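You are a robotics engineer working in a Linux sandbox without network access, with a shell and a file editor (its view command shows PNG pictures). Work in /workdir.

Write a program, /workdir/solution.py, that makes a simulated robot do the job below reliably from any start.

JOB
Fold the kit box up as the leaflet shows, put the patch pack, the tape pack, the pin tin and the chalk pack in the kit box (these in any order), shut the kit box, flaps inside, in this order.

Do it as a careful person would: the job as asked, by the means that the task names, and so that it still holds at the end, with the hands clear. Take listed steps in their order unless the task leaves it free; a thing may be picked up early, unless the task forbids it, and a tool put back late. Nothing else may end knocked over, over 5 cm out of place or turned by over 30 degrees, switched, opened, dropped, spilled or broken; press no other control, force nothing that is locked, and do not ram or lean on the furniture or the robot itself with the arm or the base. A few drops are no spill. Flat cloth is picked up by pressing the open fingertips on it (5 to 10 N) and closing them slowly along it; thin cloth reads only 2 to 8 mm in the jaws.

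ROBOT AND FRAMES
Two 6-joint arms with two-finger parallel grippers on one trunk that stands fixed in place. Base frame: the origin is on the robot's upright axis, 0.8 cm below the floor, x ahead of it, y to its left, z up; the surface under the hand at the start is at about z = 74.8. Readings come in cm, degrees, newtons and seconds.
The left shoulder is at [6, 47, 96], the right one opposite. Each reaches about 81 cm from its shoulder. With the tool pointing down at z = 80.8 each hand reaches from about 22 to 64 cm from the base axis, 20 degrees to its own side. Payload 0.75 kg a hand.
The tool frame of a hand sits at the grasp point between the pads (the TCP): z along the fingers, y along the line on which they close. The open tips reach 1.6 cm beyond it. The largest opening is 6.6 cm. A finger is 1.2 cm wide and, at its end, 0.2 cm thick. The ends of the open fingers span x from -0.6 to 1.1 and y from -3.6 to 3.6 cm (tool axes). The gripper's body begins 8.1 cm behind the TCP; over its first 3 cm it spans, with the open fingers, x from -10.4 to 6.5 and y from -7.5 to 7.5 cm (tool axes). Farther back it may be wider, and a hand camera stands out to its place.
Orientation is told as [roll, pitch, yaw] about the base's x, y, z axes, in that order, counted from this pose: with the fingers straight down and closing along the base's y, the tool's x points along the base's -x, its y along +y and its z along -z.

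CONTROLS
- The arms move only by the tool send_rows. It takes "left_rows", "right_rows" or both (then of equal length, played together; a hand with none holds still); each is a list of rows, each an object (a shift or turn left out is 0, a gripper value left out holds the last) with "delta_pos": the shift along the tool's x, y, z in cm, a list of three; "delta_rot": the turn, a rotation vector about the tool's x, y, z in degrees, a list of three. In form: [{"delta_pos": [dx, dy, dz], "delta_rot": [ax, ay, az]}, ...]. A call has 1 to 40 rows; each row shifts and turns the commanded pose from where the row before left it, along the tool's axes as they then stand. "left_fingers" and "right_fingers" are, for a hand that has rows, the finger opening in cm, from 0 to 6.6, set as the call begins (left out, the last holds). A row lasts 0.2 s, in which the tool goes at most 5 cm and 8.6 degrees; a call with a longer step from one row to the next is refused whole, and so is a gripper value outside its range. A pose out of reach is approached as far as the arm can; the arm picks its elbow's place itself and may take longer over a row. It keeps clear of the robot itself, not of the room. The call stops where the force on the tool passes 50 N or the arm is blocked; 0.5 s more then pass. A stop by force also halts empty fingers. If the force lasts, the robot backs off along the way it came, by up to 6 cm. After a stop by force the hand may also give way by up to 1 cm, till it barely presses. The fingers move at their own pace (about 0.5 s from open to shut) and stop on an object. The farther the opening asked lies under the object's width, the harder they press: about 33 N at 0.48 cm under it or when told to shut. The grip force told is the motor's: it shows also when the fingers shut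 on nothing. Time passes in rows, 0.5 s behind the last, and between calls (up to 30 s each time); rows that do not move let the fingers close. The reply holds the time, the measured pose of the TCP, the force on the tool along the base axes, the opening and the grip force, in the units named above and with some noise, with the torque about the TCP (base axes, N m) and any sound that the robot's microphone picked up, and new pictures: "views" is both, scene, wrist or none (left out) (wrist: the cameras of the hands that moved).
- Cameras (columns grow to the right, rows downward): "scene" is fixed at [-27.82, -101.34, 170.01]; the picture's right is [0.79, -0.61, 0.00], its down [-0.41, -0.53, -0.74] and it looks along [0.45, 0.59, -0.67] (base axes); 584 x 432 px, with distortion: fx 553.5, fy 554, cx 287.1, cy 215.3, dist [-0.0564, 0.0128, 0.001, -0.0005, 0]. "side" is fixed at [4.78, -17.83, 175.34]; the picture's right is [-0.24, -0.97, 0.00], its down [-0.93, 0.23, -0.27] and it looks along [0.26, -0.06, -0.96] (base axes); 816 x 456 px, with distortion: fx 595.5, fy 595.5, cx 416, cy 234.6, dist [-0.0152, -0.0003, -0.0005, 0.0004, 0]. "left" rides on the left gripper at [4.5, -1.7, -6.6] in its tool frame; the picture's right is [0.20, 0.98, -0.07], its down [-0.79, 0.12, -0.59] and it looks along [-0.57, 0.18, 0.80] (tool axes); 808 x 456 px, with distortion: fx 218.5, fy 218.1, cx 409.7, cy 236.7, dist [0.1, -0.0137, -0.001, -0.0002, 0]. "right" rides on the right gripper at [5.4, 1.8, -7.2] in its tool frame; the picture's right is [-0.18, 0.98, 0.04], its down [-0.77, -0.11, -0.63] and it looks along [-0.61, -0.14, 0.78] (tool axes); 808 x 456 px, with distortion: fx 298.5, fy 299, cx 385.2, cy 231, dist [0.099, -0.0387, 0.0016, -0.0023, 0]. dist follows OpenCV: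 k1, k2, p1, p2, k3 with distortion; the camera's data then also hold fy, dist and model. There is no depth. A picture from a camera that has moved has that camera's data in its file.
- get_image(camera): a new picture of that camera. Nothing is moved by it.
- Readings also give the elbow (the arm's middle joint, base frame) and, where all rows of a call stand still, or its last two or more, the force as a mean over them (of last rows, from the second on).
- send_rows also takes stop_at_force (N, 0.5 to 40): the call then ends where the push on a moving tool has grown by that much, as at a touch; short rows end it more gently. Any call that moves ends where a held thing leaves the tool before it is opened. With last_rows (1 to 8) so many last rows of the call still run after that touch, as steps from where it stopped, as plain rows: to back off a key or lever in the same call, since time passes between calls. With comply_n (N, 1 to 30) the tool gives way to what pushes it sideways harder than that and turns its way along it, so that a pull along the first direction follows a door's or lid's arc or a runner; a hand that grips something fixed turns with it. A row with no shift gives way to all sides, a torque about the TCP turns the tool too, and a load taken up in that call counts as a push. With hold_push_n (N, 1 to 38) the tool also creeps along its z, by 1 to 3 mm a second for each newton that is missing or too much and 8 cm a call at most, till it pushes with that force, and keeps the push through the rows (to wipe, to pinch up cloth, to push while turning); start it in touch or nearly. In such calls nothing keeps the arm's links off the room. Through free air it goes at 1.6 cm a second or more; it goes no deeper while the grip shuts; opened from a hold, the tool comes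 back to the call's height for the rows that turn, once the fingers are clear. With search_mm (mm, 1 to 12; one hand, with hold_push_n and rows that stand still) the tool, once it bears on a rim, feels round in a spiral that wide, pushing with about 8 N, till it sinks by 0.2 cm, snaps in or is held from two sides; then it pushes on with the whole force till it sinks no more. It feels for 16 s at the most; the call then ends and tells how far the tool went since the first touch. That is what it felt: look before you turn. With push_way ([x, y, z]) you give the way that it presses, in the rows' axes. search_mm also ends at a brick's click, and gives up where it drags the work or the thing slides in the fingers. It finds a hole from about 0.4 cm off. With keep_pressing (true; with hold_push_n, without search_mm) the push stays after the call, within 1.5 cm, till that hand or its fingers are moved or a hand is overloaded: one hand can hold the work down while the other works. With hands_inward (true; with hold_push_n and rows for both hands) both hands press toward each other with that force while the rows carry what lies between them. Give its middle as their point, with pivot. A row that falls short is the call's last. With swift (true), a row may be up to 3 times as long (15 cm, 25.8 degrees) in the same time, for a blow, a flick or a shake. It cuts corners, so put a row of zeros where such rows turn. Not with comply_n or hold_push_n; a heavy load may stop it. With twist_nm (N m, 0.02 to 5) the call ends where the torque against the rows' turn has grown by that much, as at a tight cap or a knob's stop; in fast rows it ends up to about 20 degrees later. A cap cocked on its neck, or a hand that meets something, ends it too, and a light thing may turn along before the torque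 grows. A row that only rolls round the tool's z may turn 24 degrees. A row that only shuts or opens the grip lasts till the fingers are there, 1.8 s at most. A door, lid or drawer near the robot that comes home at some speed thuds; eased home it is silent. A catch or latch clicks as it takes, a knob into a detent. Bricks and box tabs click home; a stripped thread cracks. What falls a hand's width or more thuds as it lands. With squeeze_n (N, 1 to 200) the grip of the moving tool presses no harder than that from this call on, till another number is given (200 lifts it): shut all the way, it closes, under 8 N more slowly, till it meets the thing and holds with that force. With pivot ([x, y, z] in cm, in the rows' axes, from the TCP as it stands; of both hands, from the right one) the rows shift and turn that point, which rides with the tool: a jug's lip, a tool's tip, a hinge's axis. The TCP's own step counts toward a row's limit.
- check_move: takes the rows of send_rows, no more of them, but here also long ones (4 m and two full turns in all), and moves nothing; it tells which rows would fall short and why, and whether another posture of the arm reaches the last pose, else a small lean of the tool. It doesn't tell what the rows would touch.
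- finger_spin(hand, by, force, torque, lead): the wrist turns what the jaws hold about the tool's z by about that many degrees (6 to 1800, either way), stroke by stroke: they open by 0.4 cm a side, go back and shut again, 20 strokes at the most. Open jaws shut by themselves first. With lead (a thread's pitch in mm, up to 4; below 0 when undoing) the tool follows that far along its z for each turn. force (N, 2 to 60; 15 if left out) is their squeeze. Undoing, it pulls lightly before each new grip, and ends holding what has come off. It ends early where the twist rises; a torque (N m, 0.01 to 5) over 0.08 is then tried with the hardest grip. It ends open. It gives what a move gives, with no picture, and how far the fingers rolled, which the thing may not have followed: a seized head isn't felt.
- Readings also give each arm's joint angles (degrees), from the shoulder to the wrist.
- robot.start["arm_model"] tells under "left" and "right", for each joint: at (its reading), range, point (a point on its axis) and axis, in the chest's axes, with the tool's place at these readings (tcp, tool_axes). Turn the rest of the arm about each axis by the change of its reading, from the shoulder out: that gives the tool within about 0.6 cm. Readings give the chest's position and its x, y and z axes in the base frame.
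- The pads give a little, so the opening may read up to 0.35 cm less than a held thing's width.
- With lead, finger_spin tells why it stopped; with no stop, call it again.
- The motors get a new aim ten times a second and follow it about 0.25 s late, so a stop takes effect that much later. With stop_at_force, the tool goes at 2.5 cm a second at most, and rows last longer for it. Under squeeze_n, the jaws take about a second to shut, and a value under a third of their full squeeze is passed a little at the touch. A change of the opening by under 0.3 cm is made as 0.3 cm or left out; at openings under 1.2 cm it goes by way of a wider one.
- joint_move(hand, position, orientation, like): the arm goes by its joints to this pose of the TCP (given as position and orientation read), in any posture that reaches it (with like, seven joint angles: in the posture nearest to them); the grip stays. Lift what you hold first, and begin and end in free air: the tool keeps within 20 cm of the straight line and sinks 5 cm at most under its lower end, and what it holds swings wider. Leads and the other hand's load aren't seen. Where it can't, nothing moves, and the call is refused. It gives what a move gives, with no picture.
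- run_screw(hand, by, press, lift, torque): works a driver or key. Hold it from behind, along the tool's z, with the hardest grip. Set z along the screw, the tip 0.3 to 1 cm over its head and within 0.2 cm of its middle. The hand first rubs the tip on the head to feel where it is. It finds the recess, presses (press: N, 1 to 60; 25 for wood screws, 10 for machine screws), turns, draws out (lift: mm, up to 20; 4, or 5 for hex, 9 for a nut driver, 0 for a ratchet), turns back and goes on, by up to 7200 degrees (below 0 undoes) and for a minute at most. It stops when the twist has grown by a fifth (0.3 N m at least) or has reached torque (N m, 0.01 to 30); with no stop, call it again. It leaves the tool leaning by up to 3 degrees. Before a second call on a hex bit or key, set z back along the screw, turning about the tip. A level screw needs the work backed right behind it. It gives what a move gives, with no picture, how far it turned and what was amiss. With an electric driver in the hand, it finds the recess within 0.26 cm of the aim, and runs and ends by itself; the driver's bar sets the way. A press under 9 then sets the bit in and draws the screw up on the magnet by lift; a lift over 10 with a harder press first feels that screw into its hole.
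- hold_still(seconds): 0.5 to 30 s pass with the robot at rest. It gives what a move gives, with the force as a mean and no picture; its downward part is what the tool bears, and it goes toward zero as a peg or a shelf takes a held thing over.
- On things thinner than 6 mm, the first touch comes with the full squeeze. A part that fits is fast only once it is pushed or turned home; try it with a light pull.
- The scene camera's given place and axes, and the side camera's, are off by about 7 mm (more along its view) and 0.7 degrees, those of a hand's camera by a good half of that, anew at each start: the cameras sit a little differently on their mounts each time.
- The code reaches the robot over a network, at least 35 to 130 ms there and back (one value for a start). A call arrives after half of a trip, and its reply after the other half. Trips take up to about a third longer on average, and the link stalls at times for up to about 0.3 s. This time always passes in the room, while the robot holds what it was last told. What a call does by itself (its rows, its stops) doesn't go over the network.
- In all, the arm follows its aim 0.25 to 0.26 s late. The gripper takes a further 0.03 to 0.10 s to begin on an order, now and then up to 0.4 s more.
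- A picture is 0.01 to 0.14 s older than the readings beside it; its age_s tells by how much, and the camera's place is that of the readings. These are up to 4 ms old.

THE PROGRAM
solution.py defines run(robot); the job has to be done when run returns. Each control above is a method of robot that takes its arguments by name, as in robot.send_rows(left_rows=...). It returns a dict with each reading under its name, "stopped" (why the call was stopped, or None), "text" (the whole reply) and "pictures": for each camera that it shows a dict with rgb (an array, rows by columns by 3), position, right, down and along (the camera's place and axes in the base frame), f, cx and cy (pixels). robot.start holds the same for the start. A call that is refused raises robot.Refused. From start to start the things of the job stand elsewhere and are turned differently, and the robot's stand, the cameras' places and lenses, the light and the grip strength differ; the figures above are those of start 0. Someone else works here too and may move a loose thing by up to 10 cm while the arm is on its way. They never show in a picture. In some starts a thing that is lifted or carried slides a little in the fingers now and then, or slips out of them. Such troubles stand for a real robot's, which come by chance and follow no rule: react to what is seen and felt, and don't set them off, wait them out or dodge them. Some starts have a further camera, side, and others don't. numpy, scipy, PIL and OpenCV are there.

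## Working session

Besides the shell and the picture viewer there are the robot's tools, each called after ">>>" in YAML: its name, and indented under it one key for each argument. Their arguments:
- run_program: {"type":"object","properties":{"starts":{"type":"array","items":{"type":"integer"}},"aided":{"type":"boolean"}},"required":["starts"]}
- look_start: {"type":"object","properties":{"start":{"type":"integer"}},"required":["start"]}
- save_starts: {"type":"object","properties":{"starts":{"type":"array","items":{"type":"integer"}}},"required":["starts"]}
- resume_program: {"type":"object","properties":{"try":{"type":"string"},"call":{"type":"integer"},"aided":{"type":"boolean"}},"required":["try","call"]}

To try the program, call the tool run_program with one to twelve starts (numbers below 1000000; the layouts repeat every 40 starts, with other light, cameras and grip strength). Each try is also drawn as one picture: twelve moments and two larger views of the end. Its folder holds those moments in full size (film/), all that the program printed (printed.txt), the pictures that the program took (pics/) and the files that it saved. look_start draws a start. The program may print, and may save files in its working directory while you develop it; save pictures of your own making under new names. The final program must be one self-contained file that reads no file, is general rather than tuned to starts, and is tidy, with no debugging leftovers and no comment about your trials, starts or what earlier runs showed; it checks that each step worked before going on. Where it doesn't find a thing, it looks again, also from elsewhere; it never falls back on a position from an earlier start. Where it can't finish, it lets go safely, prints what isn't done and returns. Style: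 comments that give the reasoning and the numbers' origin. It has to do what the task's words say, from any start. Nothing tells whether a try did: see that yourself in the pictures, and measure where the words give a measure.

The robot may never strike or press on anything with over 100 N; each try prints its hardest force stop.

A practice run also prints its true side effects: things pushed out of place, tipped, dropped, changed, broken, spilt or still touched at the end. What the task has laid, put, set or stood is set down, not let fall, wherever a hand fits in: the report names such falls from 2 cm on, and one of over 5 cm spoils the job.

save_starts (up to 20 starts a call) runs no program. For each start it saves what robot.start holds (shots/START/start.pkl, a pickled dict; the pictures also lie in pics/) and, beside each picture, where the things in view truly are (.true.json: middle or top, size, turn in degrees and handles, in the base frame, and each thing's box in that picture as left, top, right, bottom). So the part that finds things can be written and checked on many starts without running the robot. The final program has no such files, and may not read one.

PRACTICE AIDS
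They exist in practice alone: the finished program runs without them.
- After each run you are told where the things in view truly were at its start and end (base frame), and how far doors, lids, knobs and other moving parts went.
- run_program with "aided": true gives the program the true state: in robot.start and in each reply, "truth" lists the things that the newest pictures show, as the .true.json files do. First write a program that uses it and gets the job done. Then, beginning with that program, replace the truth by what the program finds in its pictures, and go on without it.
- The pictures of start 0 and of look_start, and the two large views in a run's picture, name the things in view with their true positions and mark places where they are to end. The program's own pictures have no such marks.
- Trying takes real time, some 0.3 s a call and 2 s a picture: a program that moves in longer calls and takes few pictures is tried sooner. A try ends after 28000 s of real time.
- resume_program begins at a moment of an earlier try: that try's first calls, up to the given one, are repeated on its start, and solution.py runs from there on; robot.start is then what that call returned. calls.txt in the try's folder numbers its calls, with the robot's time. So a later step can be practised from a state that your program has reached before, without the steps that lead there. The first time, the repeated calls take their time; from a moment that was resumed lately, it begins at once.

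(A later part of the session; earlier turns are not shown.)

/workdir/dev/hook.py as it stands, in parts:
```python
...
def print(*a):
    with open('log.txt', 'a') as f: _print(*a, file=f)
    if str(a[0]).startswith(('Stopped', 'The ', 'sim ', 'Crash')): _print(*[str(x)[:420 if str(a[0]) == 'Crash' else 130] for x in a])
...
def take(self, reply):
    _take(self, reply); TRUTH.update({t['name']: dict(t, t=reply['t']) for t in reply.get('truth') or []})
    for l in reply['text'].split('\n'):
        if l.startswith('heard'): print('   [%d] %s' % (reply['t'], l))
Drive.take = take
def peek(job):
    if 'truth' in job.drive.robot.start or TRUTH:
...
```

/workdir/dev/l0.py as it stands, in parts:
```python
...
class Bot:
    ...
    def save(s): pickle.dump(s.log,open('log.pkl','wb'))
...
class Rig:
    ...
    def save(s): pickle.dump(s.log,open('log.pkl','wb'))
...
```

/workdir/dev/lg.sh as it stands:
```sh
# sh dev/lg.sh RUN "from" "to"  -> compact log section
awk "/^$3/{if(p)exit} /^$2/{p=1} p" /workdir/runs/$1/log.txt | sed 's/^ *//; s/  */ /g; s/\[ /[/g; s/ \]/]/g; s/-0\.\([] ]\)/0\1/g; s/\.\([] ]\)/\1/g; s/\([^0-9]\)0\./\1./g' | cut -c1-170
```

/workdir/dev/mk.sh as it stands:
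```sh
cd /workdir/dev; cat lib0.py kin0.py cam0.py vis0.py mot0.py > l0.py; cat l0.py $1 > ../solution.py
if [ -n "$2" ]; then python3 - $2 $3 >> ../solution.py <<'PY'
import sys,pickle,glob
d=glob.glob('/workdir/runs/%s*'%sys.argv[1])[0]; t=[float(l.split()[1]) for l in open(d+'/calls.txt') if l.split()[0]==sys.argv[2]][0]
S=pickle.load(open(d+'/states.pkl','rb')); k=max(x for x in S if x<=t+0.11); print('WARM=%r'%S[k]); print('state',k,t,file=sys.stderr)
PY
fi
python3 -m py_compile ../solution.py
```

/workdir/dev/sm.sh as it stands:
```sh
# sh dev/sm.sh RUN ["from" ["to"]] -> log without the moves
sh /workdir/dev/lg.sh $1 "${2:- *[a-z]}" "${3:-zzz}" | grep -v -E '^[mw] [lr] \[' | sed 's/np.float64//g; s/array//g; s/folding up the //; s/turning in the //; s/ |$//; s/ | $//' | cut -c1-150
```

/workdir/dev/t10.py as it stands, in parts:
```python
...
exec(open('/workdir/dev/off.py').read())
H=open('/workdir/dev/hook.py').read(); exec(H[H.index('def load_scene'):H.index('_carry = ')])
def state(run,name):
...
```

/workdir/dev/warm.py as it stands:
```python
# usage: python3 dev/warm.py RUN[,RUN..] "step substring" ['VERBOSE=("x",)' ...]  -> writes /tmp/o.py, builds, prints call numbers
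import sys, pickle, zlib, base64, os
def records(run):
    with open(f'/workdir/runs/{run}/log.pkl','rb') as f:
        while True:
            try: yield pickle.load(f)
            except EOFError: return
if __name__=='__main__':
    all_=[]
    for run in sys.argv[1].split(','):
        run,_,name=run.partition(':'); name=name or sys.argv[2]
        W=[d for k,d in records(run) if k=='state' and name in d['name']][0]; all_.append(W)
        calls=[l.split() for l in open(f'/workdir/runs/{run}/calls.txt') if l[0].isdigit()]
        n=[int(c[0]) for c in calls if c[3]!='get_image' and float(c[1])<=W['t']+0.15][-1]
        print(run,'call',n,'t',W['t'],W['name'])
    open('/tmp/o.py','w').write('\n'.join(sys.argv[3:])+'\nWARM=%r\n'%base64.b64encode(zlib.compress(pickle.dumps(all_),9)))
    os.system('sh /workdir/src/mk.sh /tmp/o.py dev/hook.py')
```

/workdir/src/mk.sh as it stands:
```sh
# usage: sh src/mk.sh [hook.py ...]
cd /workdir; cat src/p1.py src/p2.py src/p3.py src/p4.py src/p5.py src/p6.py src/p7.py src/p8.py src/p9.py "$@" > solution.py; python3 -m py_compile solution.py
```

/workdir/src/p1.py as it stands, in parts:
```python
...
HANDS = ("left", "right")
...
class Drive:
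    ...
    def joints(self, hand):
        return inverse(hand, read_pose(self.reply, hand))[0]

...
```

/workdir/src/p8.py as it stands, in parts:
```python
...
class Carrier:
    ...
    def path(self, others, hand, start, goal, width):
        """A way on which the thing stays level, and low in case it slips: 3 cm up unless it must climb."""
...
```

```bash
cd /workdir && sh dev/lg.sh 060_start132 "locking" zzz | grep -v "^w " | sed -n 5,30p; echo; sh dev/lg.sh 060_start136 "locking" zzz | grep -v "^w " | sed -n 5,24p; echo;  sh dev/lg.sh 060_start138 "locking" zzz | grep -v "^w " | sed -n 5,20p
```

```text
m r [.1 -3.5 .4] e[.1 0 -.2] F[-3 -3 19] w.00/25 t.2 
m l [1.9 13.2 9.2] e[-.1 0 -.2] F[-3 3 2] w6.60/0 t-24.8 
m l [2 6.3 7.1] e[0 .4 -.5] F[-4 8 0] w6.60/0 t-47.2 fr=90
m l [2 6.2 7.1] e[0 .3 -.5] F[-5 9 -1] w6.60/0 t-47.4 ffe=100
m l [2.8 6.9 7] e[.8 0 .2] F[4 -2 5] w4.12/0 t-48.8 ffe=94
m l [2.8 6.2 7.1] e[.8 -.4 1.6] F[-4 7 16] w4.51/0 t-47.1 fr=95 fs=77 ffe=122 nfe=123
m l [2.5 6.6 5.3] e[.5 .1 .7] F[-4 8 9] w4.24/0 t-30.6 ri=4 in=80
m l [2.6 6.5 5.3] e[.6 0 1.1] F[-7 13 15] w3.92/0 t-22.6 ri=8
m l [2.6 6.6 4.8] e[.6 .1 1.1] F[-7 11 14] w3.55/0 t-15.9 in=98 fs=83
m l [2.4 6.6 3.6] e[.4 0 .4] F[-3 5 4] w3.34/0 t-5.4 in=122 ffe=90 nfe=90
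m l [2.4 6.7 3.5] e[.4 -.2 1] F[-2 5 9] w2.90/5 t-.9 fr=90 ri=13
m l [2.3 6.8 3.1] e[.3 -.3 1.4] F[-2 4 19] w2.52/9 t-.8 ri=16
m l [2.2 7.3 2.2] e[.2 -.2 .5] F[3 -4 0] w1.77/12 t-.5 ri=37
m l [2.2 7.6 2.2] e[.2 -.3 .5] F[5 -6 0] w1.12/20 t-.6 ri=49 in=124
m r [.1 -3.6 9.5] e[.1 -.1 -.1] F[-1 0 -3] w.00/25 t-.0 ri=55
m r [-6.2 7.7 8.9] e[.1 -.1 -.1] F[-1 -3 1] w.00/26 t15.3 ri=58 in=120
m r [-6.3 7.7 6.5] e[0 -.1 0] F[0 1 2] w.00/25 t14.9 
m r [-6.2 7.6 5.8] e[.1 -.2 0] F[-1 -2 4] w.00/25 t15.0 
m r [-6.2 7.7 5.8] e[.1 -.1 -.1] F[-1 -4 13] w.00/25 t15.1 
m r [-6.2 7.7 5.8] e[.1 -.1 -.1] F[-2 -6 16] w.00/25 t15.1 
m r [-6.2 7.7 5.8] e[.1 -.1 -.1] F[-1 -3 20] w.00/25 t15.0 
m r [-6.2 7.7 5.8] e[.1 -.1 -.1] F[-1 -2 25] w.00/25 t15.1 
m r [-6.2 7.7 5.8] e[.1 -.1 -.1] F[-1 -4 31] w.00/25 t14.9 ri=61
m r [-6.2 7.7 5.8] e[.1 -.1 -.1] F[-2 -3 34] w.00/26 t14.8 in=118
m r [-6.2 7.7 5.8] e[.1 -.1 -.1] F[-1 -2 36] w.00/26 t14.9 
m r [-6.2 7.7 5.8] e[.1 -.1 -.1] F[-1 -4 38] w.00/25 t14.8 

m r [.2 -3.3 .4] e[.2 .2 -.2] F[-1 0 18] w.00/22 t.3 
m r [.2 -3.3 .4] e[.2 .2 -.2] F[-1 -2 19] w.00/22 t.5 
m l [2 13.3 9] e[0 0 -.1] F[-2 3 1] w6.59/0 t-25.1 
m l [2.1 6.4 7.2] e[.1 .5 -.4] F[-3 5 0] w6.59/0 t-47.6 fr=83
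m l [2.3 6.1 7.5] e[.3 .2 -.1] F[-3 5 1] w6.59/0 t-47.8 fr=87
m l [2.2 6.9 6.7] e[.2 0 -.1] F[0 1 2] w4.21/0 t-48.1 
m l [2.3 6.8 5.5] e[.3 .1 .1] F[-2 4 2] w4.60/1 t-45.1 fr=83 in=80
m l [2.3 6.6 4.7] e[.3 .1 .1] F[-3 4 3] w4.21/0 t-30.0 ri=3 in=96
m l [2.3 6.4 4.6] e[.3 0 .4] F[-2 4 4] w3.94/0 t-22.5 fr=89 nfe=100
m l [2.3 6.3 4.6] e[.3 -.2 .9] F[-4 6 9] w3.71/1 t-15.8 in=99 ffe=94
m l [2.3 6.4 3.8] e[.3 -.2 .6] F[-4 6 6] w3.39/2 t-5.5 ri=9 in=115 ffe=90 nfe=92
m l [2.4 6.6 3.6] e[.4 -.3 1.1] F[-4 6 10] w2.96/9 t-.9 ri=14 in=118
m l [1.9 6.9 1.6] e[-.1 -.2 -.1] F[4 -6 3] w2.38/1 t-.3 ri=32 in=125
m l [1.8 7.3 1.9] e[-.2 -.2 .2] F[-1 0 1] w1.56/4 t-.1 ri=45 in=122
m l [1.9 7.5 1.9] e[-.1 -.4 .2] F[5 -9 -1] w.86/10 t-.4 ri=59
m r [.1 -3.7 9.4] e[.1 -.2 -.2] F[0 0 -3] w.00/22 t-.2 
a move fell short
m r [-5.7 3 14.7] e[0 -.1 -.1] F[0 1 -3] w.00/22 t-6.7 in=119
m l [2.1 7.8 1.8] e[.1 -.1 .1] F[4 -7 0] w2.89/0 t-.2 ri=45 in=108 nfe=89
m l [2 8.2 8.6] e[0 .3 -.4] F[1 -2 -3] w2.89/1 t.6 in=105

m r [.1 -3.5 .3] e[.1 0 -.2] F[-2 -5 17] w.00/15 t.2 
m r [.1 -3.5 .3] e[.1 0 -.2] F[-3 -3 20] w.00/16 t.2 
m l [2 13.4 9] e[0 .1 -.1] F[-3 2 2] w6.57/0 t-24.8 
m l [2.2 6.5 7.3] e[.2 .6 -.3] F[-6 4 0] w6.60/0 t-47.5 fr=85
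m l [2.2 6.4 7.4] e[.2 .4 -.2] F[-2 4 0] w6.60/0 t-47.7 
m l [2.1 6.8 6.9] e[.1 -.1 .1] F[0 1 1] w4.22/0 t-48.1 fr=90
m l [2.2 6.9 5.5] e[.2 .2 0] F[-3 3 3] w4.65/0 t-45.2 fr=86 in=75
m l [2.2 6.7 4.7] e[.2 .2 0] F[-5 3 2] w4.25/0 t-30.0 in=95
m l [2.2 6.4 4.5] e[.2 0 .3] F[-6 4 5] w3.97/0 t-22.3 fr=91 in=98 ffe=98 nfe=102
m l [2.3 6.4 4.5] e[.3 -.1 .9] F[-10 9 14] w3.78/2 t-15.5 ri=5
m l [2.2 6.6 3.4] e[.2 0 .3] F[-4 5 5] w3.35/4 t-5.1 in=122 ffe=89 nfe=89
m l [2.2 6.8 3.3] e[.2 -.1 .8] F[-8 7 10] w2.94/4 t-.1 ri=14 fs=84
m l [2.4 7 2.5] e[.4 -.1 .8] F[0 0 10] w2.51/5 t-.2 ri=22
m l [2.2 7.4 1.9] e[.2 -.1 .2] F[7 -6 -3] w1.71/7 t.0 ri=40
m l [2.2 7.7 2] e[.2 -.2 .3] F[6 -5 0] w1.12/12 t-.3 ri=50 fs=87
m r [0 -3.7 9.5] e[0 -.2 -.1] F[0 0 -4] w.00/16 t-.2 ri=56 in=121
```

```bash
cd /workdir && sh dev/lg.sh 060_start132 "locking" zzz | grep -v "^w " | sed -n 31,66p | sed 's/ w.00\/2[0-9] t1[45].[0-9]//' | awk 'NR%2==1 || /=/'; echo; sh dev/lg.sh 060_start138 "locking" zzz | grep -v "^w " | sed -n 21,36p | sed 's/ w.00\/[0-9]* t[0-9.]*//' ; python3 dev/pk.py 060_start132 1315 1416 3 14
```

```text
m r [-6.2 7.8 8.8] e[.1 0 0] F[-1 0 -3] 
m r [-6.4 8.1 5.9] e[-.1 0 0] F[0 1 3] 
m r [-6.9 8.3 5.4] e[-.6 .3 -.4] F[1 4 10] 
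m r [-6.9 8.3 5.4] e[-.6 .3 -.4] F[0 3 13] 
m r [-6.9 8.3 5.4] e[-.6 .2 -.4] F[1 2 22] 
m r [-6.9 8.3 5.5] e[-.6 .2 -.4] F[1 4 28] 
m r [-6.9 8.2 5.5] e[-.6 .2 -.4] F[0 2 36] 
m r [-6.6 8.1 8.8] e[-.3 .1 -.1] F[1 1 -3] 
m r [-6.3 7.5 5.9] e[0 0 0] F[0 0 3] 
m r [-6.3 7.6 5.8] e[0 0 0] F[-1 -2 14] 
m r [-6.3 7.6 5.8] e[0 0 0] F[-1 -1 26] 
m r [-6.3 7.6 5.9] e[0 0 0] F[0 0 29] 
m r [-6.3 7.5 5.9] e[0 0 0] F[1 1 36] 
m r [-6.3 7.5 5.8] e[0 0 0] F[0 -1 38] ri=65 in=114
m r [-6.3 7.4 8.7] e[0 -.1 -.2] F[0 1 -3] 
m l [1.5 7.9 2.1] e[.1 -.2 .4] F[4 -7 1] w2.86/0 t-.6 ri=54 in=107
m l [1.6 8.3 8.9] e[.2 .2 -.1] F[2 -2 -4] w2.83/1 t.3 ri=46 in=101
m r [-6.2 7.5 10.8] e[.1 -.1 -.1] F[0 0 -2] fr=87
[1414] heard: thud
[1423] look .07 [38.5 -7.9 .9] d[1.6 -3 -.7] fr=80(55) ri=85(36) in=95(74) fs=90(85) ns=87(83) | nbe=86
[1435] look .12 [38.9 -7.8 3.7] d[2 -2.9 2.2] fr=78(55) ri=84(36) in=95(74) fs=89(85) ns=88(83) |
[1435] look6 .11 [39.6 -10.4 7.4] d[2.7 -5.5 5.8] fr=34(55) ri=19(36) in=64(74) fs=89(85) ns=82(83) |
[1435] look13 .47 [37.7 9.3 3.5] d[.7 14.2 2] fr=43(55) ri=85(36) in=65(74) fs=79(85) ns=88(83) |

m r [-6.3 7.8 8.9] e[0 0 -.1] F[0 -6 0]-25.3 ri=59 ns=87
m r [-6.5 7.7 6.4] e[-.2 -.1 -.1] F[-2 -6 0]-24.9 
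m r [-6.3 7.9 6] e[0 .1 .1] F[-1 -3 3]-25.0 
m r [-6.3 7.9 6] e[0 .1 .1] F[-1 -1 10]-25.1 
m r [-6.3 8 6] e[0 .2 .1] F[-3 -8 16]-25.1 
m r [-6.3 8 6] e[0 .2 .1] F[-1 -4 18]-25.1 
m r [-6.3 8 6] e[0 .2 .1] F[-1 -7 22]-24.9 
m r [-6.3 8.1 5.9] e[0 .3 .1] F[-3 -5 31]-24.8 in=117
m r [-6.3 8 5.9] e[0 .2 .1] F[0 -5 29]-24.8 
m r [-6.3 8 5.9] e[0 .2 .1] F[0 0 33]-24.7 
m r [-6.3 8 5.9] e[0 .2 0] F[0 -3 40]-24.4 ri=67 in=112
m r [-6.3 7.9 5.8] e[0 .1 0] F[1 -6 39]-24.0 
[1441] heard: click, click
m r [-6.3 7.8 9] e[0 0 .1] F[1 1 -3]-24.9 
m l [1.8 7.9 1.9] e[.1 .1 .2] F[2 -1 -2] w2.91/0 t.1 
m l [1.7 8 9] e[0 .2 0] F[0 0 -2] w2.91/0 t.1 
501 503 [1317.2, 1340.0, 1368.2, 1401.7]
```

View /workdir/pics/m.png

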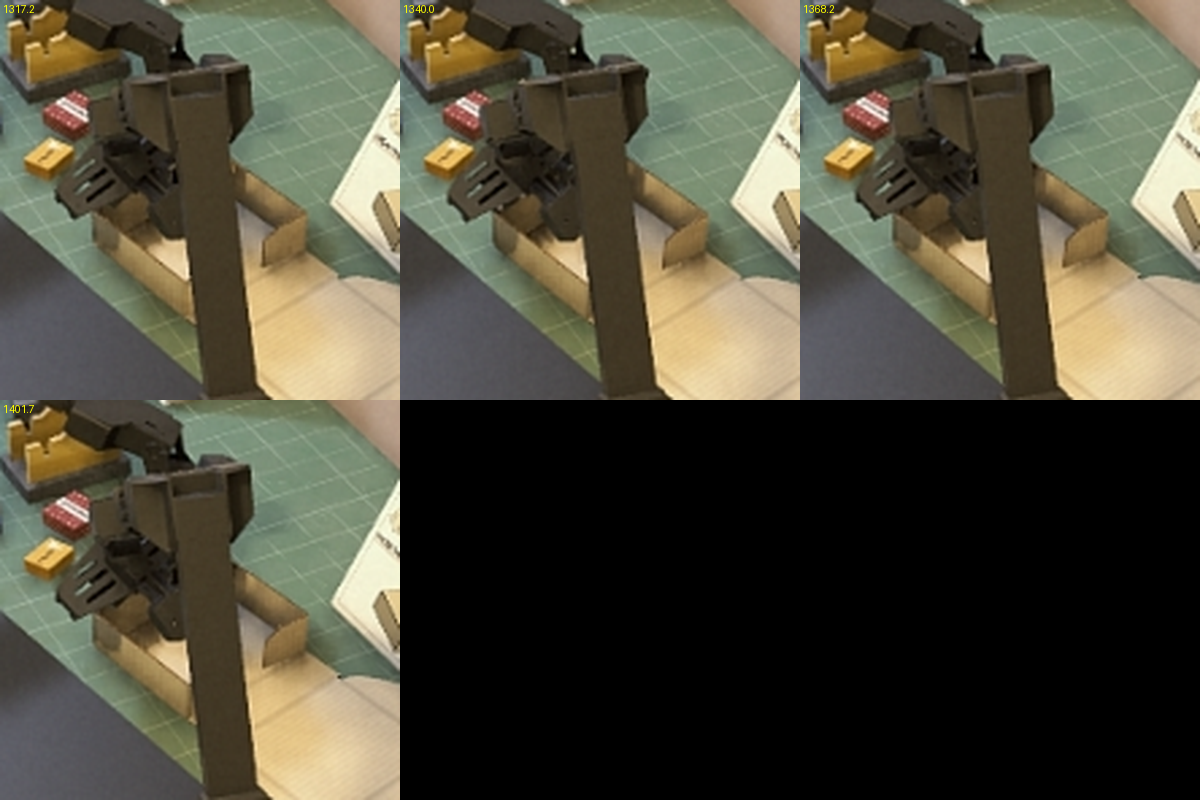

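```bash
cd /workdir && python3 - <<'E'
import re
s=open('dev/hook.py').read()
s=s.replace("""        if l.startswith('heard'): print('   [%d] %s' % (reply['t'], l))
""","""        if l.startswith('heard'): print('   [%d] %s' % (reply['t'], l))
        if 'out of reach' in l: print('   [%d] %s' % (reply['t'], l[:600]), *[(h[0], np.degrees(self.joints(h)).round(), 'aim', np.degrees(self.arms[h].q).round()) for h in HANDS])
""")
open('dev/hook.py','w').write(s)
E
echo 'VERBOSE=("ing",); STOP_AFTER="side"' > /tmp/o.py; sh src/mk.sh /tmp/o.py dev/hook.py; sh dev/sm.sh 060_start135 "locking" | grep -v -E "find|look[0-9]" | head -14;  sh dev/lg.sh 060_start134 "locking" zzz | grep -v "^w " | grep -A12 "click" | head -14
```

```text
locking the front wall
[1462] heard: click, click
[1504] look .61 [36.6 -5.7 6.5] d[.4 .2 -.4] fr=91(89) ri=88(87) in=99(91) fs=86(89) ns=92(89)
near wing
the move was stopped in row 4 (right hand): the force on the tool passed its limit at 50 N (the readings are from after the stop); the commanded pose 
[1557] look .12 [33.6 -7.9 3.1] d[-3 -2.2 -3.4] nw=0(23) | li=0
[1574] look .00 [36.3 -4.9 9.1] d[-.4 .7 2.6] nw=12(23)
Stopped: the box is not to be made out in the pictures Not done: near wing; folding up the far wing; folding up the tuck; raising the back wall and th
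sim 1610 real 1639
[1270] heard: click, click
m r [-6 7.9 5.8] e[.3 .1 -.1] F[1 0 38] w.00/13 t24.9 
a move fell short
while letting go, a move fell short
while letting go, a move fell short
while letting go, a move fell short
m l [1.7 7.8 1.7] e[.2 .1 0] F[2 -4 -3] w2.89/0 t.0 
m l [1.5 8.3 7.9] e[0 .6 -1.1] F[2 0 -7] w2.89/0 t1.5 
[1299] look .72 [40 -3.3 13.6] d[.1 .1 -.2] fr=89(89) ri=88(78) in=99(100) fs=88(88) ns=89(88) |
m r [-.1 -3.7 1.3] e[-.1 -.2 0] F[-3 -1 2] w.00/17 t.2 
m r [.2 -3.5 .5] e[.2 0 -.1] F[-4 -2 2] w.00/17 t.2 
m r [.2 -3.5 .4] e[.2 0 -.1] F[-1 0 10] w.00/17 t.2 
m r [.2 -3.6 .4] e[.2 -.1 -.1] F[-2 0 18] w.00/17 t.2 
```

>>> run_program:
  starts: [139,140]
  aided: true

```text
start 139: the program ran to its end; ended at 399 s after 265 calls; force stops 0; side effects: none; picture: runs/061_start139/film.png
truly, at the start (base frame, cm): kit box middle [35.6, -14.2, 74.2], turned 165.0 degrees; patch pack middle [47.4, 33.1, 75.0], turned 114.0 degrees; kit box inside top [35.6, -14.4, 74.3], turned 165.0 degrees; tape pack middle [58.4, 13.5, 74.9], turned 92.0 degrees; pin tin middle [33.9, 19.2, 75.1], turned -66.0 degrees; chalk pack middle [47.8, 23.6, 75.0], turned 128.0 degrees; kit box front wall middle [38.5, -3.8, 74.2], turned to -0.0 degrees (shut 90.0, open 0.0); kit box wall top middle [39.3, -0.9, 74.2], turned to -0.0 degrees (shut 90.0, open 0.0); kit box right front ear middle [27.6, -0.9, 74.2], turned to -0.0 degrees (shut 90.0, open 0.0); kit box right side middle [24.7, -11.2, 74.2], turned to -0.0 degrees (shut 90.0, open 0.0); kit box inner wall middle [40.1, 1.9, 74.2], turned to -0.0 degrees (shut 90.0, open 0.0); kit box left front ear middle [49.4, -6.9, 74.2], turned to -0.0 degrees (shut 90.0, open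 0.0); kit box left side middle [46.5, -17.2, 74.2], turned to -0.0 degrees (shut 90.0, open 0.0); kit box back wall middle [32.8, -24.7, 74.2], turned to -0.0 degrees (shut 90.0, open 0.0); kit box right back ear middle [21.9, -21.6, 74.2], turned to 0.0 degrees (shut 90.0, open 0.0); kit box left back ear middle [43.7, -27.6, 74.2], turned to 0.0 degrees (shut 90.0, open 0.0)
truly, at the end (base frame, cm): kit box middle [34.7, -14.4, 74.2], turned 165.0 degrees; patch pack middle [47.4, 33.1, 75.0], turned 114.0 degrees; kit box inside top [34.7, -14.5, 74.4], turned 165.0 degrees; tape pack middle [57.3, 23.5, 74.9], turned -178.0 degrees; pin tin middle [33.9, 19.2, 75.1], turned -66.0 degrees; chalk pack middle [47.8, 23.6, 75.0], turned 128.0 degrees; kit box left side middle [43.3, -16.6, 76.9], turned to 85.4 degrees (shut 90.0, open 0.0); kit box back wall middle [32.0, -24.8, 74.2], turned to -0.0 degrees (shut 90.0, open 0.0); kit box left back ear middle [41.0, -27.1, 76.8], turned to -7.4 degrees (shut 90.0, open 0.0); kit box right side middle [23.8, -11.5, 74.2], turned to 0.0 degrees (shut 90.0, open 0.0); kit box front wall middle [37.4, -3.9, 74.2], turned to 0.0 degrees (shut 90.0, open 0.0); kit box left front ear middle [46.4, -6.3, 76.8], turned to -7.4 degrees (shut 90.0, open 0.0); kit box right back ear middle [21.1, -21.9, 74.2], turned to 0.0 degrees (shut 90.0, open 0.0); kit box wall top middle [38.2, -1.0, 74.2], turned to -0.0 degrees (shut 90.0, open 0.0); kit box right front ear middle [26.5, -1.1, 74.2], turned to 0.0 degrees (shut 90.0, open 0.0); kit box inner wall middle [38.9, 1.9, 74.2], turned to -0.0 degrees (shut 90.0, open 0.0)
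truly, parts that move: kit box front wall turns from 90 (shut) to 0 (open) degrees: -0 at the start, -0 to 0.1 on the way, 0 at the end; kit box wall top turns from 90 (shut) to 0 (open) degrees: -0 at the start, -0 to -0 on the way, -0 at the end; kit box right front ear turns from 90 (shut) to 0 (open) degrees: -0 at the start, -0 to -0 on the way, 0 at the end; kit box right side turns from 90 (shut) to 0 (open) degrees: -0 at the start, -0 to -0 on the way, 0 at the end; kit box inner wall turns from 90 (shut) to 0 (open) degrees: -0 at the start, -0 to -0 on the way, -0 at the end; kit box left front ear turns from 90 (shut) to 0 (open) degrees: -0 at the start, -20.8 to -0 on the way, -7.4 at the end; kit box left side turns from 90 (shut) to 0 (open) degrees: -0 at the start, -0 to 143.7 on the way, 85.4 at the end; kit box back wall turns from 90 (shut) to 0 (open) degrees: -0 at the start, -0 to 0.1 on the way, -0 at the end
sim 399 real 289

start 140: the program ran to its end; ended at 82 s after 38 calls; force stops 0; side effects: none; picture: runs/061_start140/film.png
truly, at the start (base frame, cm): kit box middle [36.0, -23.6, 73.4], turned -175.0 degrees; patch pack middle [34.7, 16.8, 74.3], turned -60.0 degrees; kit box inside top [36.0, -23.7, 73.5], turned -175.0 degrees; tape pack middle [55.1, 3.7, 74.2], turned -62.0 degrees; pin tin middle [30.2, 7.8, 74.2], turned 109.0 degrees; chalk pack middle [26.6, 1.3, 74.2], turned 166.0 degrees; side wall middle [46.8, 24.8, 79.1], turned -112.0 degrees; kit box front wall middle [35.0, -12.8, 73.4], turned to -0.0 degrees (shut 90.0, open 0.0); kit box wall top middle [34.7, -9.8, 73.4], turned to -0.0 degrees (shut 90.0, open 0.0); kit box left side middle [47.3, -22.5, 73.4], turned to -0.0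 degrees (shut 90.0, open 0.0); kit box inner wall middle [34.5, -6.9, 73.4], turned to -0.0 degrees (shut 90.0, open 0.0); kit box right side middle [24.7, -24.6, 73.4], turned to -0.0 degrees (shut 90.0, open 0.0); kit box left front ear middle [46.3, -11.8, 73.4], turned to -0.0 degrees (shut 90.0, open 0.0); kit box right front ear middle [23.8, -13.9, 73.4], turned to -0.0 degrees (shut 90.0, open 0.0); kit box back wall middle [37.0, -34.3, 73.4], turned to -0.0 degrees (shut 90.0, open 0.0); side wall middle [48.9, 30.1, 79.1], turned -112.0 degrees
truly, at the end (base frame, cm): kit box middle [36.0, -23.6, 73.4], turned -175.0 degrees; patch pack middle [34.7, 16.8, 74.3], turned -60.0 degrees; kit box inside top [36.0, -23.7, 73.5], turned -175.0 degrees; tape pack middle [55.1, 3.7, 74.2], turned -62.0 degrees; pin tin middle [30.2, 7.8, 74.2], turned 109.0 degrees; chalk pack middle [26.6, 1.3, 74.2], turned 166.0 degrees; reel rod middle [37.3, 43.0, 80.7], turned 86.0 degrees; rod collar middle [25.2, 40.0, 73.8], turned 31.0 degrees; kit box right lid wing middle [27.8, -45.9, 73.4], turned to 0.0 degrees (shut 90.0, open 0.0); kit box right back ear middle [25.7, -35.3, 73.4], turned to 0.0 degrees (shut 90.0, open 0.0); reel rod middle [47.0, 42.2, 80.7], turned 86.0 degrees; rod collar middle [28.5, 48.9, 73.8], turned 61.0 degrees; kit box lid middle [37.9, -44.6, 73.4], turned to 0.0 degrees (shut 90.0, open 0.0); kit box back wall middle [37.0, -34.3, 73.4], turned to -0.0 degrees (shut 90.0, open 0.0); rod block middle [42.1, 42.6, 74.7], turned -94.0 degrees; side wall middle [48.9, 30.1, 79.1], turned -112.0 degrees
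truly, parts that move: kit box front wall turns from 90 (shut) to 0 (open) degrees: -0 at the start, -0 to -0 on the way, -0 at the end; kit box wall top turns from 90 (shut) to 0 (open) degrees: -0 at the start, -0 to -0 on the way, -0 at the end; kit box left side turns from 90 (shut) to 0 (open) degrees: -0 at the start, -0 to -0 on the way, -0 at the end; kit box inner wall turns from 90 (shut) to 0 (open) degrees: -0 at the start, -0 to -0 on the way, -0 at the end; kit box right side turns from 90 (shut) to 0 (open) degrees: -0 at the start, -0 to -0 on the way, -0 at the end; kit box left front ear turns from 90 (shut) to 0 (open) degrees: -0 at the start, -0 to -0 on the way, -0 at the end; kit box right front ear turns from 90 (shut) to 0 (open) degrees: -0 at the start, -0 to -0 on the way, -0 at the end; kit box back wall turns from 90 (shut) to 0 (open) degrees: -0 at the start, -0 to -0 on the way, -0 at the end
Stopped: a move fell short. Not done: folding up the far side; folding up the near side; folding up the inner; turning in the far 
sim 82 real 41
```

```bash
cd /workdir && grep "reach" runs/061_start140/log.txt | cut -c1-900; sh dev/lg.sh 060_start135 "folding up the near wing" zzz | head -22
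```

```text
   [73] right hand out of reach, approached as far as the arm can: row 31 (row 31: the arm would meet the robot's body; short by 0.5 cm and 3.0 degrees) ('l', array([-34., -19.,  99.,   0., 100., -44.]), 'aim', array([-34., -19.,  99.,  -0., 100., -44.])) ('r', array([ 11., -57., 160.,   2.,  45., 158.]), 'aim', array([ 13., -60., 161.,  -1.,  45., 164.]))
folding up the near wing
m r [-9.8 -22.8 .9] e[-.1 -.1 0] F[0 1 1] w6.58/0 t-1.2 
m r [-9.8 -22.8 .2] e[-.1 -.1 0] F[-2 -1 7] w6.58/0 t-1.1 
m r [-9.7 -22.8 .1] e[0 -.1 0] F[-2 -1 22] w6.55/0 t-1.3 
m r [-9.7 -22.8 .1] e[0 -.1 0] F[-2 -1 23] w6.55/0 t-1.3 
m r [-9.8 -22.8 .1] e[-.1 -.1 -.1] F[-3 0 30] w6.55/0 t-1.4 
m r [-9.7 -22.8 .1] e[0 -.1 -.1] F[-7 1 28] w6.50/0 t-1.5 
m r [-9.6 -22.8 .1] e[.1 -.1 -.1] F[-3 1 23] w5.98/12 t-1.7 
m r [-9.5 -22.8 .7] e[-.1 -.1 -.1] F[-10 0 27] w5.90/14 t9.5 nw=15
m r [-9.2 -22.8 1.2] e[-.1 -.1 -.1] F[-8 0 28] w5.75/14 t19.4 nw=28
m r [-9 -22.8 1.6] e[-.1 -.1 -.1] F[-7 1 32] w5.56/12 t29.1 nw=41
m r [-8.7 -22.9 2] e[-.2 -.2 0] F[-8 0 29] w5.20/12 t39.5 nw=54
the move was stopped in row 4 (right hand): the force on the tool passed its limit at 50 N (the readings are from after the stop); the commanded pose is now the measured 
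m r [-8.6 -22.8 2.5] e[-.1 .1 .4] F[1 -1 12] w5.72/0 t50.3 nw=27
m r [-8.7 -22.9 8.8] e[-.2 0 -.2] F[4 1 -4] w5.90/0 t50.0 li=-4
[1557] look .12 [33.6 -7.9 3.1] d[-3 -2.2 -3.4] nw=0(23) | li=0
[1574] look .00 [36.3 -4.9 9.1] d[-.4 .7 2.6] nw=12(23) |
[1574] look6 .00 [36.4 -5.2 3.2] d[-.2 .4 -3.3] nw=0(23) |
[1574] look13 .06 [25.1 4.3 -10.1] d[-11.5 10 -16.6] nw=6(23) |
[1596] look6 .01 [30 -9.4 -.4] d[-6.6 -3.7 -6.9] nw=3(23) |
[1596] look13 .19 [22.5 -2.3 -52.9] d[-14.1 3.4 -59.4] nw=2(23) |
[1596] look20 .19 [22.5 -2.3 -53.3] d[-14.1 3.4 -59.8] nw=2(23) |
```

```bash
cd /workdir && python3 dev/pk.py 060_start135 1534 1600 3 1; grep -n -E "^[0-9]+ 15(3[4-9]|4[0-9])" runs/060_start135/calls.txt | head -30 | tr '\n' ';'
```

```text
369 371 [1535.1, 1537.2, 1538.7, 1542.0, 1543.7, 1557.2, 1575.0]
1025:1025 1535.0 s send_rows;1026:1026 1535.1 s get_image;1027:1027 1537.1 s send_rows;1028:1028 1537.2 s get_image;1029:1029 1538.6 s send_rows;1030:1030 1538.7 s get_image;1031:1031 1540.5 s send_rows;1032:1032 1541.9 s send_rows;1033:1033 1542.0 s get_image;1034:1034 1543.6 s send_rows;1035:1035 1543.7 s get_image;1036:1036 1547.3 s send_rows;1037:1037 1548.1 s joint_move;1038:1038 1548.9 s send_rows;
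```

View /workdir/pics/m.png

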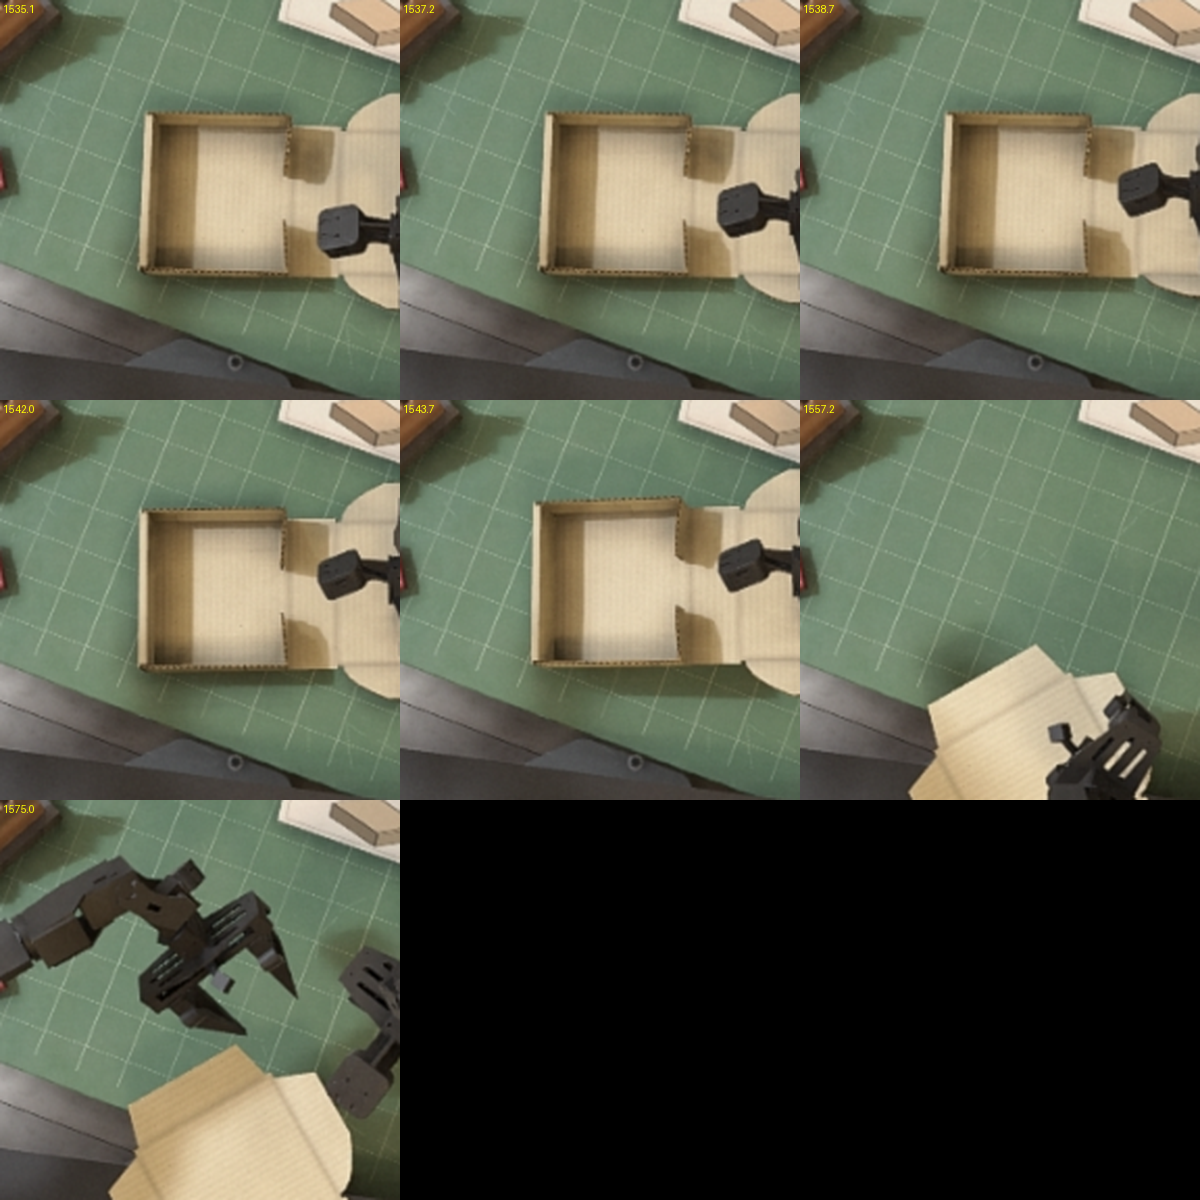

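```bash
cd /workdir && python3 - <<'E'
import glob,os
from PIL import Image
F=sorted(glob.glob('runs/060_start135/pics/*.png'),key=lambda f:int(os.path.basename(f).split('_')[0]))
S=[i for i,f in enumerate(F) if 'side' in f]
print([os.path.basename(f) for f in F[-22:]])
i=[k for k,f in enumerate(F) if 'right' in f and k>S[-5]][0]
a=Image.open(F[i]).convert('RGB'); 
M=Image.new('RGB',(1208,800)); M.paste(a,(0,0))
for n,k in enumerate((S[-6],S[-5],S[-4])):
    b=Image.open(F[k]).convert('RGB'); 
    M.paste(b.crop((380,130,560,310)).resize((344,344),Image.LANCZOS),(n*344,456))
M.save('pics/m.png')
E
```

```text
['1071_side.png', '1073_side.png', '1075_side.png', '1077_side.png', '1079_side.png', '1081_side.png', '1083_side.png', '1085_side.png', '1087_side.png', '1090_side.png', '1092_side.png', '1095_right.png', '1098_right.png', '1099_side.png', '1102_right.png', '1105_left.png', '1108_right.png', '1109_side.png', '1112_left.png', '1116_right.png', '1119_left.png', '1122_right.png']
```

View /workdir/pics/m.png

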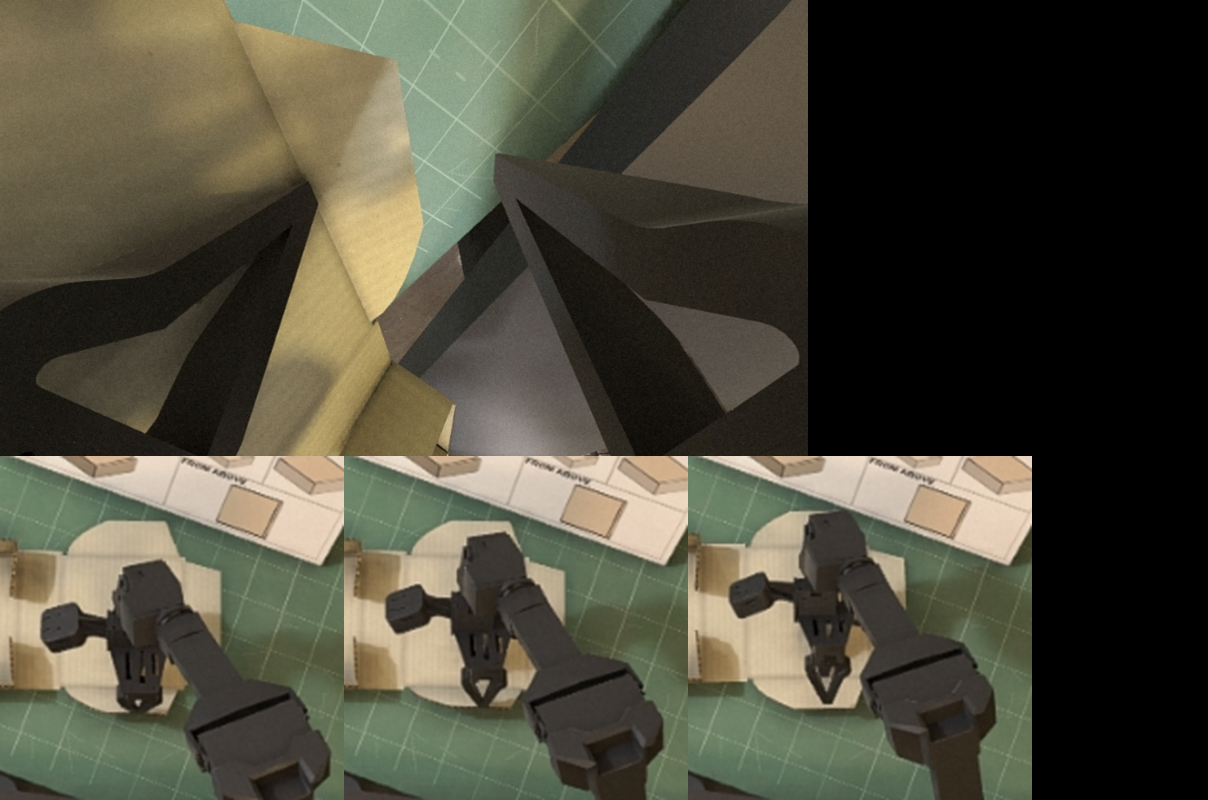

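```bash
cd /workdir && cat > dev/t15.py <<'E'
# lever stages: opening/push per stage
import glob,re,sys
for f in sorted(glob.glob('/workdir/runs/%s/log.txt'%sys.argv[1])):
    L=open(f).read().split('\n'); step=''; i=0; out=[]
    def parse(l):
        m=re.search(r'^\s+([mw]) ([lr]) .*F\[(.*?)\] w([\d.]+)/(\d+) t(-?[\d.]+)',l)
        return m and (m[1],m[2],[int(x) for x in m[3].split()],float(m[4]),int(m[5]),abs(float(m[6])))
    for i,l in enumerate(L):
        if l and l[0]!=' ': step=''.join(w[0] for w in l.split()[3:]) if l.startswith('folding') else ''
        p=parse(l)
        if step and p and p[5]<3 and p[4]>=8 and parse(L[i-1]) and parse(L[i-1])[4]<3 and parse(L[i+1]) and 8<parse(L[i+1])[5]<11.5 and p[3]>5.6:
            s=[]; j=i
            while j<i+7 and parse(L[j]): q=parse(L[j]); s.append('%.1f/%d'%(q[3],q[2][2])); j+=1
            print(f.split('/')[-2][-3:],step,p[1],p[4],*s,'' if j==i+7 else L[j].strip()[:25]+L[j][45:70])
E
python3 dev/t15.py '060*'
```

```text
132 fs r 8 6.3/33 6.2/39 6.1/32 6.0/22 5.8/26 5.6/27 5.6/27 
132 fs r 9 6.0/30 5.7/27 5.3/31 5.0/24 4.5/23 4.5/24 4.8/20 
132 ns r 8 6.0/20 6.0/24 5.9/28 5.8/28 5.7/30 5.5/31 5.5/31 
132 i r 10 6.2/32 6.2/37 6.1/34 6.0/32 5.8/25 5.5/27 5.5/26 
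132 i r 8 6.0/26 5.8/30 5.5/26 5.2/28 4.8/28 4.2/15 3.9/22 
134 ns r 8 5.8/24 5.7/23 5.7/26 5.6/30 5.5/31 5.3/32 5.3/32 
134 fs r 9 6.2/28 6.2/27 6.1/32 5.9/30 5.8/29 the move was stopped in r the held thing left the 
134 i r 12 6.4/33 6.4/35 6.3/29 6.1/31 5.2/23 5.1/28 5.1/29 
134 nw r 13 6.2/27 6.1/24 6.0/28 5.7/30 5.4/32 4.4/29 4.4/29 
134 fw r 16 6.5/31 6.4/35 6.2/33 5.7/22 4.9/25 4.1/27 4.1/30 
134 t r 12 6.0/26 5.9/26 5.8/26 5.6/29 5.2/30 4.1/29 4.1/30 
135 fs r 9 6.5/28 6.5/34 6.4/30 3.8/17 the panel's edge slipped 
135 fs r 12 6.3/28 6.2/34 6.0/31 5.6/24 4.9/20 4.9/29 4.9/29 
135 fs r 9 6.0/26 5.7/24 5.4/28 5.0/27 4.5/18 4.5/19 4.9/18 
135 ns r 12 5.8/21 5.7/22 5.6/24 5.5/26 5.4/29 4.9/30 4.9/29 
135 ns r 8 6.0/19 5.8/23 5.5/24 5.2/25 4.8/27 4.8/27 5.0/21 
135 i r 12 6.4/26 6.3/32 6.3/30 6.0/27 4.7/23 4.7/25 4.7/25 
135 i r 9 6.2/28 6.0/26 5.7/29 5.4/29 4.7/14 4.7/15 5.0/16 
135 i r 8 6.0/30 5.7/29 5.4/31 5.0/29 4.5/23 3.9/24 3.2/22 
135 nw r 12 6.0/23 5.9/27 5.8/28 5.6/32 5.2/29 the move was stopped in r the force on the tool pa
136 ns r 9 6.1/27 5.0/24 2.0/21 the panel's edge slipped 
136 ns r 15 6.2/24 6.1/25 1.8/10 the panel's edge slipped 
136 ns r 18 6.0/26 5.0/20 5.0/29 5.0/33 5.0/29 4.9/29 4.9/30 
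136 fs r 17 6.2/28 6.2/36 1.1/18 the panel's edge slipped 
136 fs r 18 6.4/30 6.3/37 6.1/34 4.9/25 4.9/25 4.9/28 4.9/27 
136 i r 19 6.4/26 6.3/26 1.3/22 the panel's edge slipped 
136 i r 18 6.2/32 6.2/33 5.4/27 5.3/28 4.8/26 4.7/28 4.7/27 
138 fs r 11 6.1/34 6.1/35 4.2/25 the panel's edge slipped 
138 fs r 13 6.2/29 6.1/33 6.0/33 4.9/24 4.9/27 4.9/28 4.9/28 
138 fs r 9 6.0/27 5.8/30 5.5/29 5.1/23 4.6/22 4.6/22 4.9/21 
138 ns r 13 5.9/25 5.8/26 2.4/9 the panel's edge slipped 
138 ns r 18 5.8/21 5.8/24 5.7/26 1.1/2 the panel's edge slipped 
138 ns r 18 6.0/25 5.9/27 5.0/27 5.0/34 5.0/33 5.0/31 5.0/30 
138 i r 17 6.3/28 6.3/29 6.2/33 0.0/11 the panel's edge slipped 
138 i r 18 6.3/33 6.3/33 6.2/33 4.8/23 4.8/23 4.7/26 4.7/27 
138 nw r 17 5.8/27 5.8/26 0.0/9 the panel's edge slipped 
138 nw r 18 6.2/31 6.1/27 5.4/26 0.0/10 the panel's edge slipped 
138 nw r 18 6.1/21 6.0/22 4.8/23 4.2/30 4.2/32 4.2/34 4.1/34 
138 fw r 18 6.3/35 6.3/37 6.1/36 0.1/16 the panel's edge slipped 
138 fw r 18 6.1/33 5.9/37 4.0/23 4.0/28 3.9/23 3.8/28 3.8/29 
138 t r 18 5.8/24 5.7/22 0.0/8 the panel's edge slipped 
138 t r 17 5.9/23 5.8/25 4.9/25 4.2/31 4.2/34 4.1/32 4.1/32 
142 fs r 11 6.4/31 6.3/33 3.5/25 the panel's edge slipped 
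142 fs r 13 6.2/34 6.1/40 6.0/37 5.0/23 5.0/26 the move was stopped in r the held thing left the 
142 fs r 17 6.1/33 6.0/34 4.8/28 4.8/29 4.7/26 4.6/29 4.6/29 
142 ns r 17 6.0/26 5.7/24 5.6/28 0.0/7 the panel's edge slipped 
142 ns r 17 6.0/25 5.9/26 5.0/29 5.0/33 5.0/32 5.0/30 5.0/32 
142 i r 17 6.0/32 6.0/32 5.9/31 0.0/17 the panel's edge slipped 
142 i r 17 6.0/32 6.0/34 4.8/26 4.8/32 4.8/29 4.7/26 4.7/25 
142 nw r 18 6.2/28 6.1/27 0.7/11 the panel's edge slipped 
142 nw r 17 6.0/22 5.9/26 4.2/24 4.1/34 4.1/31 4.1/32 4.1/32 
142 fw r 17 6.3/27 1.2/26 the panel's edge slipped 
142 fw r 18 6.2/28 6.1/32 6.0/33 1.2/19 the panel's edge slipped 
142 fw r 18 6.2/30 6.0/39 4.5/22 4.1/32 4.1/31 4.1/27 4.1/26 
142 t r 17 6.0/24 6.0/24 1.1/16 the panel's edge slipped 
142 t r 17 6.1/23 5.9/25 4.2/24 4.2/33 4.2/32 4.2/31 4.2/31 
```

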